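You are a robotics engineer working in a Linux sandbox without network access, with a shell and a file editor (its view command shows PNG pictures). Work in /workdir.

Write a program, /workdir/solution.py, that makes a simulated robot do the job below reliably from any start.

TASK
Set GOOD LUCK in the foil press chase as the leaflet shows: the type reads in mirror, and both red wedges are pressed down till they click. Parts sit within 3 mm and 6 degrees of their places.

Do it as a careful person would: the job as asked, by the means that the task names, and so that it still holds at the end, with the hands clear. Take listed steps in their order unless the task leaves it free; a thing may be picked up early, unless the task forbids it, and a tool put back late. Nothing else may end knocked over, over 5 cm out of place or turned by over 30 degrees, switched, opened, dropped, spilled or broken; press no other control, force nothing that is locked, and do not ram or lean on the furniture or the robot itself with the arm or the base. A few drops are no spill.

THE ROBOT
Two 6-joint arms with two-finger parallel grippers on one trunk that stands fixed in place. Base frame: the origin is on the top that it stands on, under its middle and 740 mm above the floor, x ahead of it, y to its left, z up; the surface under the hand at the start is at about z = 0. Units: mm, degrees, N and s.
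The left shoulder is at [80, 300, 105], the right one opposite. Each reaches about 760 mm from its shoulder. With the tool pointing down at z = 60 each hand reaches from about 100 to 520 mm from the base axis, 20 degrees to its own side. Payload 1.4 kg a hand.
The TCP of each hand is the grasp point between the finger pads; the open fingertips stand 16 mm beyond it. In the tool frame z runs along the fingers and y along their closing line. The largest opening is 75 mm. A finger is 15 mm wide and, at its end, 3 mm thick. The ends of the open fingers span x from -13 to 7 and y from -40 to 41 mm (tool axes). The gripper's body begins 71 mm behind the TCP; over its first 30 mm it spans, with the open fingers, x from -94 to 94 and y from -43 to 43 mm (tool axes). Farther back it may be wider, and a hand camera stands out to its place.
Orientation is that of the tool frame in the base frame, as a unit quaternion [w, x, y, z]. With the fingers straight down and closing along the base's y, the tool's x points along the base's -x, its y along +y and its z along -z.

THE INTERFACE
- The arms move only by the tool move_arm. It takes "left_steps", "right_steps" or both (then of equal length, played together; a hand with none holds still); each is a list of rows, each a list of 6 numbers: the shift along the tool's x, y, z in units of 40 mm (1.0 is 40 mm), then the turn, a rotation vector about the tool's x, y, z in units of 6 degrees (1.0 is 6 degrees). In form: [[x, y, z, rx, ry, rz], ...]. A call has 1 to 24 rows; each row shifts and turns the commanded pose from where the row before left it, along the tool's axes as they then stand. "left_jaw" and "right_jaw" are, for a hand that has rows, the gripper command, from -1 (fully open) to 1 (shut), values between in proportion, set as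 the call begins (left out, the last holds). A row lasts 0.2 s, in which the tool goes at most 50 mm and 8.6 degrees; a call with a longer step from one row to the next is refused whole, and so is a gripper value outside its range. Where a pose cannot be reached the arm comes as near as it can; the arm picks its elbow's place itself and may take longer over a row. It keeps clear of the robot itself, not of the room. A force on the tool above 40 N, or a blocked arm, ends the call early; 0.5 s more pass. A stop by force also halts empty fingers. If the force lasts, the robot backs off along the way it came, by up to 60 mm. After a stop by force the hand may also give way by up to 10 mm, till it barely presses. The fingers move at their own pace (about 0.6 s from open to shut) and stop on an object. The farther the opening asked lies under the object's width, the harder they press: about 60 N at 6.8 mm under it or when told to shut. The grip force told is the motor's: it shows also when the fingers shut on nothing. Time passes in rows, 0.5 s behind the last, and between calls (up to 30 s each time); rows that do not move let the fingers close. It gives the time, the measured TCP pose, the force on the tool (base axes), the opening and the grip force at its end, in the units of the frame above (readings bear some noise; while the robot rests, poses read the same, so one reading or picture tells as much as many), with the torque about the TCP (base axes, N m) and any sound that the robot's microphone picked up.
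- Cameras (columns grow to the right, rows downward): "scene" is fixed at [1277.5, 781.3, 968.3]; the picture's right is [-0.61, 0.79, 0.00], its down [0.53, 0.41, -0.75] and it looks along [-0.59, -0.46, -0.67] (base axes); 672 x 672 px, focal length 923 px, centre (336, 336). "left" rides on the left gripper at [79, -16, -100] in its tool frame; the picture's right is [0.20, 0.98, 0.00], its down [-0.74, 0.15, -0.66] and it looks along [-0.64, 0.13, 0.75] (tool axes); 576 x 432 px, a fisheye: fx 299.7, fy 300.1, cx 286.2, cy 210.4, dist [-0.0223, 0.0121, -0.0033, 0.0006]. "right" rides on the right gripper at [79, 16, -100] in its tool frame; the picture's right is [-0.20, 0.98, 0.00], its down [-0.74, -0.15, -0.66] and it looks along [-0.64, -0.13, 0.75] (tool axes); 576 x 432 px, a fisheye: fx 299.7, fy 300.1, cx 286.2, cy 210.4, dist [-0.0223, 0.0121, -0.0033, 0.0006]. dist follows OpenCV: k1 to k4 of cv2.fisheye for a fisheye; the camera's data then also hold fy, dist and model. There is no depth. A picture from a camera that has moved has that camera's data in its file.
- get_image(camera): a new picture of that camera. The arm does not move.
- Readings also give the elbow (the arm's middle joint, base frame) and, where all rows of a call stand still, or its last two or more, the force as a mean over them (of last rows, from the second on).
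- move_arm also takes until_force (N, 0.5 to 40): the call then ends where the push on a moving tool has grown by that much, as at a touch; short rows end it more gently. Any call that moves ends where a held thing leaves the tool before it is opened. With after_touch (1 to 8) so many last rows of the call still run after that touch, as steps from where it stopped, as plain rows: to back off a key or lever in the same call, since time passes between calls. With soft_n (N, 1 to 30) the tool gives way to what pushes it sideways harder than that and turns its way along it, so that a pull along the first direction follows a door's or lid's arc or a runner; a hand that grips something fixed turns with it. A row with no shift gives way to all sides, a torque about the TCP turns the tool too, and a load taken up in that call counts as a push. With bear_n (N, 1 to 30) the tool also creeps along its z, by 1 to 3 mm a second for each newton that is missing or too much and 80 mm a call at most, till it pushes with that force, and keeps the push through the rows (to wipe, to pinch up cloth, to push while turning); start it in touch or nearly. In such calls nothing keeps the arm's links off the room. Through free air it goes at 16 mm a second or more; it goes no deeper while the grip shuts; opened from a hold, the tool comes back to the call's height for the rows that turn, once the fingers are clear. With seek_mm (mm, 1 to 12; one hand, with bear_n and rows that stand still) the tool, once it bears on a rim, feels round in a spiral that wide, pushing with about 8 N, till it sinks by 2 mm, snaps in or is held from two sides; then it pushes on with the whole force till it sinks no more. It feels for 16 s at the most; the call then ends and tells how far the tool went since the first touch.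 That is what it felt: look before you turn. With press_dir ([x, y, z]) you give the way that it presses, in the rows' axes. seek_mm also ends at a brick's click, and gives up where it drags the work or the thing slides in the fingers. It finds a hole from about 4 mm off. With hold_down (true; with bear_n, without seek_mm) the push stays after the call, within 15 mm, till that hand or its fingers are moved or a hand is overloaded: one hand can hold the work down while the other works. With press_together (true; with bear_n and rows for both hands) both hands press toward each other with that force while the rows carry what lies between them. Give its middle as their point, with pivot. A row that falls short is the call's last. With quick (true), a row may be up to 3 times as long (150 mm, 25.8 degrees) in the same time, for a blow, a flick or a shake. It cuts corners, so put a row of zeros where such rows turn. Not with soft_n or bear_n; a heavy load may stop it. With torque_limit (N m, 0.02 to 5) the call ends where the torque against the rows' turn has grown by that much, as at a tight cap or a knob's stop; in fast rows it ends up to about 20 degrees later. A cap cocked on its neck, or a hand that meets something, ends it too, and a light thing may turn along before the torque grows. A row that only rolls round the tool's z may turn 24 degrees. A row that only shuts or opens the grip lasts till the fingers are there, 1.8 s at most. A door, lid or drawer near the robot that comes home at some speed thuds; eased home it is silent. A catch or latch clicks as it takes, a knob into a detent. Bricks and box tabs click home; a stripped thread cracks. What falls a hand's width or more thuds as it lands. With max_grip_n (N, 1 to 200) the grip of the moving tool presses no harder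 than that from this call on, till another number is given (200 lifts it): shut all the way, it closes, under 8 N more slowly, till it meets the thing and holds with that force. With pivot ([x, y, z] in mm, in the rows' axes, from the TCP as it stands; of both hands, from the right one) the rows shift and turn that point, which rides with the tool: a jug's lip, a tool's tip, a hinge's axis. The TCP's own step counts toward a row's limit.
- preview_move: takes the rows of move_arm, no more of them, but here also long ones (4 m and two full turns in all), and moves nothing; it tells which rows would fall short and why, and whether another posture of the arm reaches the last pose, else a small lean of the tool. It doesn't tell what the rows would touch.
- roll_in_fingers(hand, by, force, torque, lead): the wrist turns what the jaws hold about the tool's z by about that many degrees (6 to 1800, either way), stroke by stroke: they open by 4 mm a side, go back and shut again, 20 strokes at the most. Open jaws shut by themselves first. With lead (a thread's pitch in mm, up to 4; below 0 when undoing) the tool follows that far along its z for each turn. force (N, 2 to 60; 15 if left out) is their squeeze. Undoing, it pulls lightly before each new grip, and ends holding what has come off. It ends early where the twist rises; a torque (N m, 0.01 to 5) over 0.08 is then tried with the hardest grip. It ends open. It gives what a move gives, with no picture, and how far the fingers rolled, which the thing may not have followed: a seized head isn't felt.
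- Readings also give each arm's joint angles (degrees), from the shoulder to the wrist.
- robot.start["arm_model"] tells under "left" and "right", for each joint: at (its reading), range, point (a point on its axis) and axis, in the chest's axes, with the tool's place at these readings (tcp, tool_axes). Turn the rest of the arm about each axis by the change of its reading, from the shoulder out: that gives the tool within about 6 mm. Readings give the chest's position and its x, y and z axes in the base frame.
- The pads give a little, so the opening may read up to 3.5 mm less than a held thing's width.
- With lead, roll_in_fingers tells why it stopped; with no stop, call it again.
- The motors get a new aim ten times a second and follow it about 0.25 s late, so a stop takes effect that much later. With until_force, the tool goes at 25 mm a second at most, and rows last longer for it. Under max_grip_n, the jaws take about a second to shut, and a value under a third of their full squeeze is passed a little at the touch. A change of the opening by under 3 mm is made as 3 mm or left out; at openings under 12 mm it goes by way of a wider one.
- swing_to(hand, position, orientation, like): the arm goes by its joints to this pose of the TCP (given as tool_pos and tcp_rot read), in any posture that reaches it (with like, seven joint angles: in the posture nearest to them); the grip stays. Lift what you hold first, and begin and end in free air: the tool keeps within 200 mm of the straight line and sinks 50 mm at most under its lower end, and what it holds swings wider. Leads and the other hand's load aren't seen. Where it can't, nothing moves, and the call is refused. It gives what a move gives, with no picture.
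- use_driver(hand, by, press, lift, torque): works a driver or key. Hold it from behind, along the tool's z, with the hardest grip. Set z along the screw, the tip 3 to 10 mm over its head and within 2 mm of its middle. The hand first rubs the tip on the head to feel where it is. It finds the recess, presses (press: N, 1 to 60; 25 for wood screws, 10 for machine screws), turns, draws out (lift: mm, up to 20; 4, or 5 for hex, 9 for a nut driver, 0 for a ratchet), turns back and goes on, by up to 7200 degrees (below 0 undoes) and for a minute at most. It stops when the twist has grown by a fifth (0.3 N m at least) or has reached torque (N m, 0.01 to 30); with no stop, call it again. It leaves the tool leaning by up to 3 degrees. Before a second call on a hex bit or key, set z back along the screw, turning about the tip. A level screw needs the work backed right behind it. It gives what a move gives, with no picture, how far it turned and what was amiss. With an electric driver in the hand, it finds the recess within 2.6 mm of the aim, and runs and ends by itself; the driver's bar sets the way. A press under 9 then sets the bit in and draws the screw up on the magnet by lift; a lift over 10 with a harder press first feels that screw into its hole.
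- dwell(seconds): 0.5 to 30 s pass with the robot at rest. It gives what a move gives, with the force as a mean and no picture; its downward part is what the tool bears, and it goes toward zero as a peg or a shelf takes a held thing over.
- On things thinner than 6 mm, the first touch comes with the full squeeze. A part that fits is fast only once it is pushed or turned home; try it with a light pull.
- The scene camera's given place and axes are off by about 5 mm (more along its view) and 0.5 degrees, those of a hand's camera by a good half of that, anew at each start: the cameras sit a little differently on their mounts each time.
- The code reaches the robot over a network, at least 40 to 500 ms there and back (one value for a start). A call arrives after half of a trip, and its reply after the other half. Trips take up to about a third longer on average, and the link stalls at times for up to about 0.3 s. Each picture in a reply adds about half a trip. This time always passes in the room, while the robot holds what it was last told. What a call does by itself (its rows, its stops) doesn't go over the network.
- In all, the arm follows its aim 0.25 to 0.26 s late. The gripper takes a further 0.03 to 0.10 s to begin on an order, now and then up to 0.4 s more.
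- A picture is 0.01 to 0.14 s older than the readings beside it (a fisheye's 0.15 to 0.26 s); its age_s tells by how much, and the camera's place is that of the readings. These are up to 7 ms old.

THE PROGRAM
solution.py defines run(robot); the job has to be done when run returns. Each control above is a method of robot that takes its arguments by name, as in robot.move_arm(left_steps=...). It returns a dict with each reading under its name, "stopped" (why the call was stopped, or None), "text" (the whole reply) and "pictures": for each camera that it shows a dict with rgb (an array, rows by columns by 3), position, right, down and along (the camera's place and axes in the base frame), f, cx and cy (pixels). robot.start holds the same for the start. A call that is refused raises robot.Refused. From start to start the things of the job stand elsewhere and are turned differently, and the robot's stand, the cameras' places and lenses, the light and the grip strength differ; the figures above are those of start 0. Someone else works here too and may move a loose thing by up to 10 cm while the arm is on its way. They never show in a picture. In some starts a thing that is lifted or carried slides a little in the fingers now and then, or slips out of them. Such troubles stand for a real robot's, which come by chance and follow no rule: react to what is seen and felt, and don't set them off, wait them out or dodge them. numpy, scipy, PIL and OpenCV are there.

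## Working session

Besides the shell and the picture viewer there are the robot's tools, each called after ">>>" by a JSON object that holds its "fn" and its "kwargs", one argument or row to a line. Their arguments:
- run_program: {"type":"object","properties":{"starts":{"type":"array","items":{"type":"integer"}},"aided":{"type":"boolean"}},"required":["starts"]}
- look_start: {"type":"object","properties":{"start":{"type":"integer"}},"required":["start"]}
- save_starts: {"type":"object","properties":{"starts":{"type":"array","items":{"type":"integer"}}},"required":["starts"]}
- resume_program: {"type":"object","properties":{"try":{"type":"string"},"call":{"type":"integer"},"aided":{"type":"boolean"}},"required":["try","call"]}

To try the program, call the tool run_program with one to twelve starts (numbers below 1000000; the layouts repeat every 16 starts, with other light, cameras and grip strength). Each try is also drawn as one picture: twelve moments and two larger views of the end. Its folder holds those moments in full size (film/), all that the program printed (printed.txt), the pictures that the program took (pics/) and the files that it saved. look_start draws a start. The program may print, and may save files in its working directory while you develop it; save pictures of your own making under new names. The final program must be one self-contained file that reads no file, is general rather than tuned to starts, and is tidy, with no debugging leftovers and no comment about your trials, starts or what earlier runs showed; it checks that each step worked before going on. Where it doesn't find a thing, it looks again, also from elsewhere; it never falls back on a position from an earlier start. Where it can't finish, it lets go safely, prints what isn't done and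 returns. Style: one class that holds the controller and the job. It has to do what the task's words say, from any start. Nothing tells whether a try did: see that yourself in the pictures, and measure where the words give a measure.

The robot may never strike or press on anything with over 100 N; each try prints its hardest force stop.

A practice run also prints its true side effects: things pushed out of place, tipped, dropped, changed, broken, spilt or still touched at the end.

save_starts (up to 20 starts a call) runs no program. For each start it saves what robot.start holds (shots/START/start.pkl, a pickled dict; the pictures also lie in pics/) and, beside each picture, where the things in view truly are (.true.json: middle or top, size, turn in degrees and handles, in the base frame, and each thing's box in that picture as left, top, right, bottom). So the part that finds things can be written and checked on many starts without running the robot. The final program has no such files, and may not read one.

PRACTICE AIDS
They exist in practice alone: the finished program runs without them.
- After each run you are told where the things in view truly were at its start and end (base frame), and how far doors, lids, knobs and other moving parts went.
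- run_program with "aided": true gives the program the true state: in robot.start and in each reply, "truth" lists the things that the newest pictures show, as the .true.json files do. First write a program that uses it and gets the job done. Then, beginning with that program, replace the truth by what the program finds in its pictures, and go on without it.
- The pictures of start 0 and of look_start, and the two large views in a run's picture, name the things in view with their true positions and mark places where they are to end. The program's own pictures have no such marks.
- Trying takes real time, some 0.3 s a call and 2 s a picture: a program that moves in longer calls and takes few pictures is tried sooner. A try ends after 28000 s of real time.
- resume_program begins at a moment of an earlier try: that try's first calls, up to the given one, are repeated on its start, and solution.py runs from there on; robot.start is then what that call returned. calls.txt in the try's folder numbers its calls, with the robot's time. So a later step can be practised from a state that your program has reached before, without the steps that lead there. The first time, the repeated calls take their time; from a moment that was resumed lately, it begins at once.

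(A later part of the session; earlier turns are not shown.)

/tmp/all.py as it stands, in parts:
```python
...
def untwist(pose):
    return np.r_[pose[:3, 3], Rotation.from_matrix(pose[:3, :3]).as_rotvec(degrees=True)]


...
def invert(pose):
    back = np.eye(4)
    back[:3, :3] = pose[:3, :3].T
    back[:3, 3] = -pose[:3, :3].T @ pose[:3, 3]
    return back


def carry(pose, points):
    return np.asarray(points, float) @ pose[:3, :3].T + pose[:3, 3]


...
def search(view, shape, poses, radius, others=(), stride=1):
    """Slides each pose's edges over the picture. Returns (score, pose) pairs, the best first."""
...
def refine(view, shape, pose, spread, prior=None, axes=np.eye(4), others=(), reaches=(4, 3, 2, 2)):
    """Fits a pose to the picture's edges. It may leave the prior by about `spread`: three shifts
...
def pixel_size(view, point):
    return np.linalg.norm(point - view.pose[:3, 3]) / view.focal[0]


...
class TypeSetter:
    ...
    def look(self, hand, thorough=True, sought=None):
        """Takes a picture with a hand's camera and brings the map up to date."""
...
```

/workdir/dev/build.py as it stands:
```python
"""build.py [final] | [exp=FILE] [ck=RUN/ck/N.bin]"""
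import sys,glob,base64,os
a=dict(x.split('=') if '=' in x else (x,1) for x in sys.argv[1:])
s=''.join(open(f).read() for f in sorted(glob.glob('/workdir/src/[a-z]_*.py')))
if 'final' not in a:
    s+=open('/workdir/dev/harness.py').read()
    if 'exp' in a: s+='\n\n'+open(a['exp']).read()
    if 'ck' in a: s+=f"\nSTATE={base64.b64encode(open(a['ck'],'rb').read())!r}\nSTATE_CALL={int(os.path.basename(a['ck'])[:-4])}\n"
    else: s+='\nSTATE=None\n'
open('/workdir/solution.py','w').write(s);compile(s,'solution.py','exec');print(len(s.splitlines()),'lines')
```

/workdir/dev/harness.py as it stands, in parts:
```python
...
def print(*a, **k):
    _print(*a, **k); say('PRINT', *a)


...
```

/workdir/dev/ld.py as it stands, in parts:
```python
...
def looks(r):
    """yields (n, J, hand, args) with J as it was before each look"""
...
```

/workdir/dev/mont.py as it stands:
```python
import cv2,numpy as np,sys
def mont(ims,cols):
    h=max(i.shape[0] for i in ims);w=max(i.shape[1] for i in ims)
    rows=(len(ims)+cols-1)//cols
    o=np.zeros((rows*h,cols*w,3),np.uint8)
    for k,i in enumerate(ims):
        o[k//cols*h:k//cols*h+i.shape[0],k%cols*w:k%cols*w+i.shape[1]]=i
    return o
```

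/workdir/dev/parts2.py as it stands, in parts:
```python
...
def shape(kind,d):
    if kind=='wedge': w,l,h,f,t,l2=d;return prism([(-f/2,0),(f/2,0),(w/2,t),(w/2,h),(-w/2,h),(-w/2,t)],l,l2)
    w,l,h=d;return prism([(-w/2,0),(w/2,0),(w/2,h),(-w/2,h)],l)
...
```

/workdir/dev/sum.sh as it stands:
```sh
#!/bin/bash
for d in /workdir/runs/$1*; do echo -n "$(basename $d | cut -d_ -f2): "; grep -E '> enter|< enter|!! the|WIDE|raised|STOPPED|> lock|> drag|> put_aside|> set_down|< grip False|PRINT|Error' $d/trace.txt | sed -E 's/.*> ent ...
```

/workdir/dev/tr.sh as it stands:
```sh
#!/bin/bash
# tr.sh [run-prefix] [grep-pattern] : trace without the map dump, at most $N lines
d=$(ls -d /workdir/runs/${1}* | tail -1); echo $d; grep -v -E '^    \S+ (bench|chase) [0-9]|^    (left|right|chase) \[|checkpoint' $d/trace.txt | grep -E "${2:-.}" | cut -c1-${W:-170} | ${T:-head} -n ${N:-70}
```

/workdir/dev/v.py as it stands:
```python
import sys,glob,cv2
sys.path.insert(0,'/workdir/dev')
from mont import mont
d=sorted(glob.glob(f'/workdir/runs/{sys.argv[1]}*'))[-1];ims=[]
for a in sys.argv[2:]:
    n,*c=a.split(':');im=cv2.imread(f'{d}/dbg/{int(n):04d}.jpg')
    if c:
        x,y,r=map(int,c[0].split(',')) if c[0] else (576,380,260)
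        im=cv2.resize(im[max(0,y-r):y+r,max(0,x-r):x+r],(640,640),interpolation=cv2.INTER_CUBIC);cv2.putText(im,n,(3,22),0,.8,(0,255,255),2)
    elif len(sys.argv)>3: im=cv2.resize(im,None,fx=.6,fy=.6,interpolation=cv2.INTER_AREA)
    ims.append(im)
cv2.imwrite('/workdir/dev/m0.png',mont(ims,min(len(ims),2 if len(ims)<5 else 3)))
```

View /workdir/dev/m0.png

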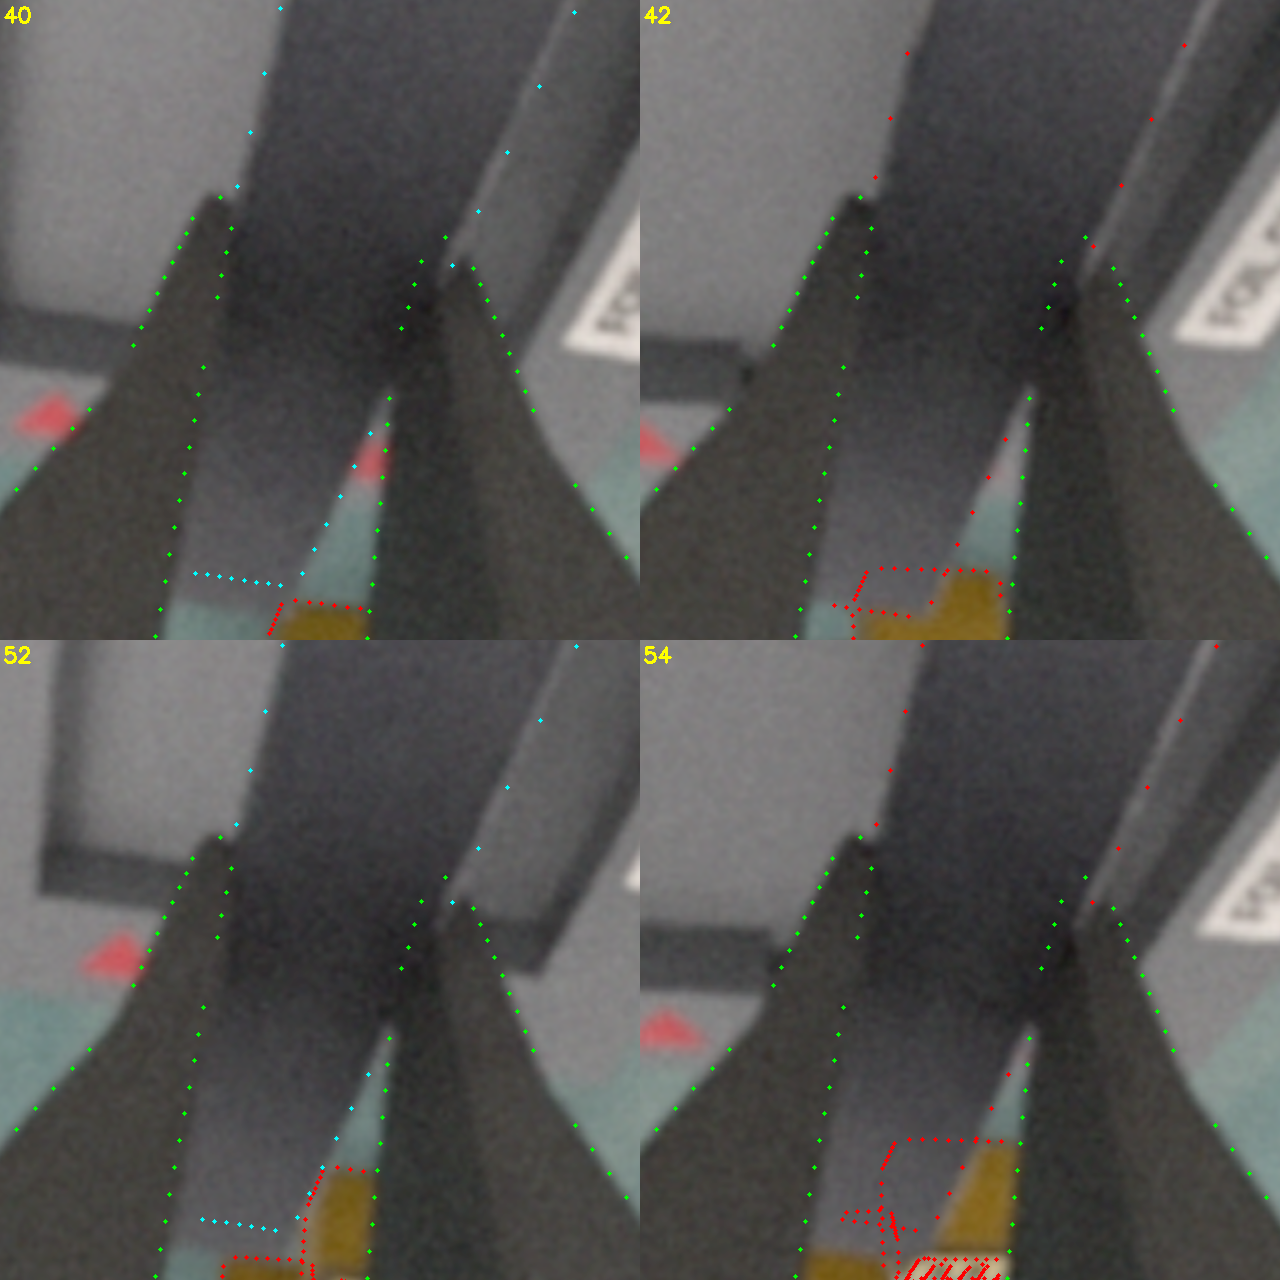

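```bash
cd /workdir && N=42 W=130 dev/tr.sh 020_start61 'stage bar|held bar|SEATED bar'; python dev/v.py 020_start61 34 36 40 42 65 76
```

```text
/workdir/runs/020_start61
    held bar True [-0.1 -0.   2.  -0.  -1.6  0.5] 
    [41] stage bar at [-2.  -4.2 18.  -7.9  3.8  0.6] F [-0.8 -0.6 -0.9] open 17.5
    held bar False [-0.1 -0.   2.  -0.  -1.6  0.5] 
    [45] stage bar at [-2.8 -2.5 12.7 -8.   3.4  0.2] F [ 0.   0.4 -1.3] open 17.5
    [46] stage bar at [ 2.1  2.1 11.3 -9.   3.7  0.1] F [-2.8  0.3  0. ] open 17.5
    [47] stage bar at [ 2.1  3.3  9.8 -8.1  0.7  1.2] F [-0.1  1.1 -0.4] open 17.5
    [48] stage bar at [ 1.2  5.8  9.7 -8.3  0.9 -0.7] F [-1.3 -0.2 -0.3] open 17.5
    [49] stage bar at [-3.6  4.2  7.9  0.   0.9 -0.3] F [-2.3  1.6  0. ] open 17.5
    [50] stage bar at [-3.7  4.2  7.4  0.2  0.9 -0.3] F [-1.9  1.7  4. ] open 17.5
    held bar True [-1.1  0.3  2.4 -0.   2.1  0.1] 
    [53] stage bar at [-4.7 -2.8 20.4 -7.7  4.   0.3] F [-0.7  0.7 -0.1] open 17.5
    held bar False [-1.1  0.3  2.4 -0.   2.1  0.1] 
    [56] stage bar at [-4.  -3.7 14.4 -8.   3.6  0.3] F [-1.   0.8  1. ] open 17.5
    [57] stage bar at [ 0.4  1.1 11.8 -9.   4.3  0.5] F [-2.9 -0.3 -1.4] open 17.5
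    [58] stage bar at [ 0.1 -1.   8.2 -8.4  1.1  1.1] F [-0.  -1.4 -1.6] open 17.5
    [59] stage bar at [ 0.2  1.4  6.3 -8.4  0.8 -0.6] F [ 1.6 -1.  -1.8] open 17.5
    [60] stage bar at [-1.4 -0.1  5.1 -0.9  0.5 -0.2] F [-0.5  0.2  0.7] open 17.5
    [61] stage bar at [-5.6  0.3  3.3 -0.4  1.3 -0.2] F [-1.7  0.6  2. ] open 17.5
    held bar True [ 5.5  0.2 -1.5 -0.  -3.9  0.1] WIDE
    held bar True [ 2.2 -0.1  0.1 -0.  -0.6  0.1] 
    [82] stage bar at [-3.4 -2.4 12.7 -7.9  3.7  0.2] F [-1.2  0.  -2.3] open 17.5
    [83] stage bar at [ 4.8  4.8  7.  -8.2  3.2  0.1] F [-2.1  0.  -0.4] open 17.5
    [84] stage bar at [ 3.7  2.1  8.9 -8.2  0.8  1.1] F [ 2.   0.1 -1.3] open 17.5
    [85] stage bar at [ 2.7  3.6  9.1 -8.2  0.4 -0.9] F [ 1.9 -0.8  0.1] open 17.5
    [86] stage bar at [ 0.6  2.   8.   0.   0.4 -0.3] F [-0.4  0.   1.4] open 17.5
    [87] stage bar at [ 0.5  2.1  6.1  0.   0.4 -0.3] F [-3.8  0.8  4.5] open 17.7
    held bar True [ 0.1 -0.1 -1.5  0.  -0.   0.5] 
    [90] stage bar at [-2.2 -3.2 17.2 -7.8  3.1  0.2] F [-2.4  0.7 -2. ] open 17.5
    held bar True [ 2.8 -0.3 -0.8 -0.1 -2.9  0.7] 
    [95] stage bar at [-3.9 -4.9  9.1 -8.2  3.2  0. ] F [ 2.1 -1.  -2.6] open 17.5
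    [96] stage bar at [ 3.9  0.9  7.6 -8.4  3.2  0.1] F [-8.1  3.7 -1. ] open 17.5
    [97] stage bar at [ 2.8  0.3  5.4 -8.1  0.3  1.1] F [ 1.  -1.  -1.7] open 17.5
    [98] stage bar at [ 3.1  0.7  5.1 -8.3 -0.3 -0.6] F [ 3.  -1.7 -2.2] open 17.5
    [99] stage bar at [ 2.1 -1.   1.3 -0.5 -0.9 -0.4] F [-2.6  1.  -0.3] open 17.5
    [100] stage bar at [ 1.8 -0.6  0.7 -0.3 -0.5 -0.4] F [-1.1  0.7  1.6] open 17.5
[104] SEATED bar [ 1.9 -0.1 -0.  -0.1 -1.9  0.1]
```

View /workdir/dev/m0.png

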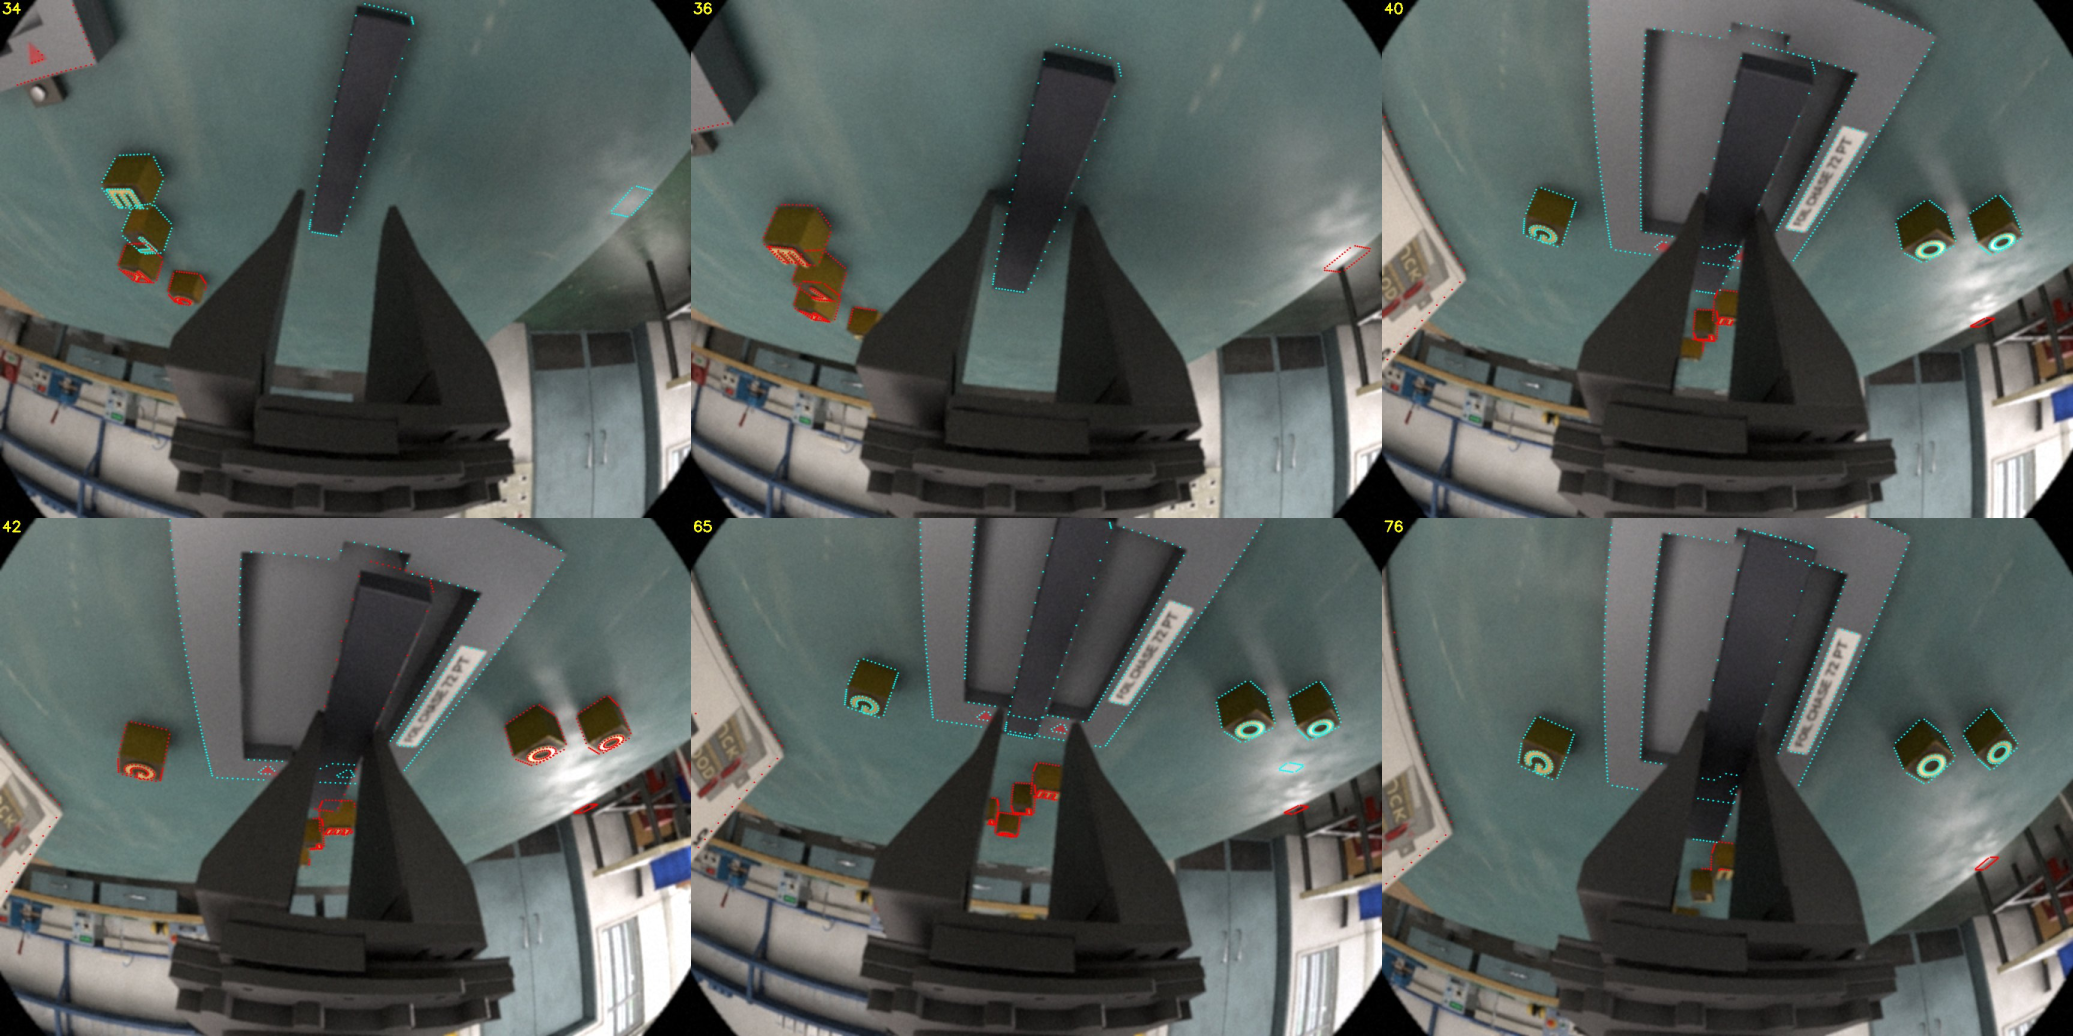

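```bash
cd /workdir && cat > /tmp/a.py <<'E'
import io,contextlib
_bf=best_fit
def multi(view, shape, poses, slack, spread, others, prior=None, tries=3, axes=np.eye(4), least=0.45):
    f0=_bf(view, shape, poses, slack, spread, others, prior, tries, axes, least)
    if shape.kind!='bar': return f0
    radius = int(np.clip(slack / pixel_size(view, carry(poses[0], shape.middle)), 2, 70))
    fits=[]
    for _, pose in search(view, shape, poses, radius, others, stride=1 + (radius > 14))[:tries]:
      for reaches in ((3,2,2),(6,4,3,2,2),(10,7,5,3,2,2)):
        fit = refine(view, shape, pose, spread, prior, axes, others, reaches=reaches)
        if fit:
            fit.score = max([score for score, _ in search(view, shape, [fit.pose], 0, others)], default=0)
            fits.append(fit)
    f1=max(fits, key=lambda fit: fit.score + fit.quality, default=None)
    if f1:
        d=lambda f:f'{f.score:.2f}/{f.quality:.2f}' if f else '--'
        mv=untwist(invert(f0.pose)@f1.pose)[[0,2,4]].round(1) if f0 else ''
        if not f0 or f1.score+f1.quality>f0.score+f0.quality+.04: OUT.append(f'{n}{"^" if J.held[hand] else ""} {d(f0)}>{d(f1)} {mv}')
        else: OUT.append(f'{n}{"^" if J.held[hand] else ""} {d(f0)}')
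    return f0
best_fit=multi
for run in sys.argv[1:]:
  OUT=[]
  for n,J,hand,a in looks(run):
    bar=[p for p in J.parts if p.name=='bar']
    if not bar: continue
    if bar[0].seat is not None and n>110: break
    if not (J.held[hand] is bar[0] or len(a)>1 and a[1] is bar[0]): continue
    with contextlib.redirect_stdout(io.StringIO()): J.look(hand,*a)
  print(run,' | '.join(OUT))
E
W=700 dev/py /tmp/a.py 020_start61 020_start48 020_start50 020_start51 020_start53 020_start54 019_start33 019_start34 019_start35 019_start37 019_start38 019_start45; W=330 dev/sum.sh 019 | cut -c1-100;  W=330 dev/sum.sh 018 | cut -c1-100
```

```text
020_start61 34 0.72/0.77 | 36 0.71/0.82 | 40^ 0.43/0.65>0.57/0.72 [-2.2 -0.   3.4] | 42^ -->0.38/0.51  | 42^ -->0.37/0.51  | 52^ 0.52/0.72 | 54^ -->0.39/0.58  | 54^ -->0.37/0.58  | 68 0.43/0.70 | 76^ -->0.61/0.81  | 76^ 0.61/0.81 | 78^ -->0.39/0.65  | 78^ 0.44/0.53>0.43/0.67 [-0.1  0.2  0.8] | 89^ 0.65/0.84 | 91^ 0.49/0.72
020_start48 30 0.83/1.00 | 32 -->0.75/0.59  | 39 0.78/0.97 | 41 0.79/0.98 | 43 0.76/0.92 | 50 0.81/0.98 | 52 0.79/0.95 | 54 0.76/0.90 | 58^ -->0.36/0.66  | 58^ -->0.46/0.64  | 64 0.77/0.98 | 66 0.77/1.00 | 68 0.75/0.89 | 73^ 0.74/0.95 | 75^ 0.64/0.84
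020_start50 26 0.73/1.00 | 28 0.71/0.85 | 33^ 0.72/0.98 | 35^ 0.71/0.86
020_start51 56 0.74/0.98 | 58 0.62/0.82 | 65^ 0.73/0.95 | 67^ 0.75/0.97
020_start53 23 0.73/0.84 | 25 0.67/0.89 | 30^ 0.76/0.95 | 32^ 0.60/0.88
020_start54 24 0.72/0.97 | 26 0.66/0.77 | 31^ 0.69/0.98 | 33^ 0.49/0.93
019_start33 24 0.73/0.98 | 26 0.61/0.76 | 32^ 0.76/0.98 | 34^ 0.67/0.86
019_start34 27 0.74/0.98 | 29 0.72/0.90 | 34^ 0.70/0.95 | 36^ 0.71/0.90
019_start35 61 0.72/0.82 | 63 0.68/0.77>0.68/0.85 [ 0.  0. -0.] | 68^ 0.67/0.79 | 70^ 0.69/0.95
019_start37 24 0.78/0.98 | 26 0.77/0.98 | 31^ 0.73/0.95 | 33^ 0.59/0.84
019_start38 41 0.72/0.98 | 43 0.69/0.87 | 49^ 0.71/0.98 | 51^ -->0.41/0.88  | 51^ 0.41/0.93
019_start45 38 0.78/0.82 | 40 0.71/0.71 | 44^ 0.58/0.83 | 46^ 0.51/0.66
start33:  bar+ spacer+ spacer+. G+ O+ O+ D+ L+ U+ C+ K+. wedge- wedge+!.. wedge+! OK

start34:  bar+ spacer+. spacer+ G+ O+ O+ D+ L+. U+ C+ K+... wedge- wedge- wedge+!....... wedge+!!!PR

start35:  bar+ spacer+ spacer+ G+ O+ O+. D+ L+[268 grip: the arm fell short].[291 SLIP U] U+ C+ K+ K

start37:  bar+ spacer+. spacer+. G+ O+ O+. D+ L+ U+ U- U- U+ U+ U- U- U-[400 insert: it would not go

start38:  bar+(drag) spacer+(103 nogrip).[115 set_down: no room to put it down](aside). spacer+ G+ O

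start45:  bar+ spacer+ spacer+ G+ O+ O+ D+. L+ U- U- U-[279 insert: it would not go in](aside). U+(d

start16: (drag)(drag)(drag)(drag)(drag)(drag)(drag)(drag)(drag)[107 drag: out of reach](drag)[107 dr

start18:  bar+[WIDE spacer] spacer+(drag)(drag)(drag)(drag)(drag)(drag)(drag)(drag)(drag)(drag)(drag

start20:  bar+[WIDE spacer] spacer+[WIDE spacer] spacer+. G- G- G+ O+ O+ D+. L- L- L-[295 insert: it

start31:  bar+[WIDE spacer] spacer+[WIDE spacer] spacer+ G+ O+ O+ D+.[290 SLIP L][290 set_down: the 
```

```bash
cd /workdir && python dev/build.py && wc -l src/*.py solution.py
```

```text
2053 lines
    86 src/a_geom.py
   149 src/b_arm.py
   336 src/c_shapes.py
   191 src/d_vision.py
   126 src/d_vision2.py
   269 src/e_state.py
   169 src/f_motion.py
   130 src/g_plan.py
   296 src/g_plan2.py
   109 src/h_job.py
  2053 solution.py
  3914 total
```

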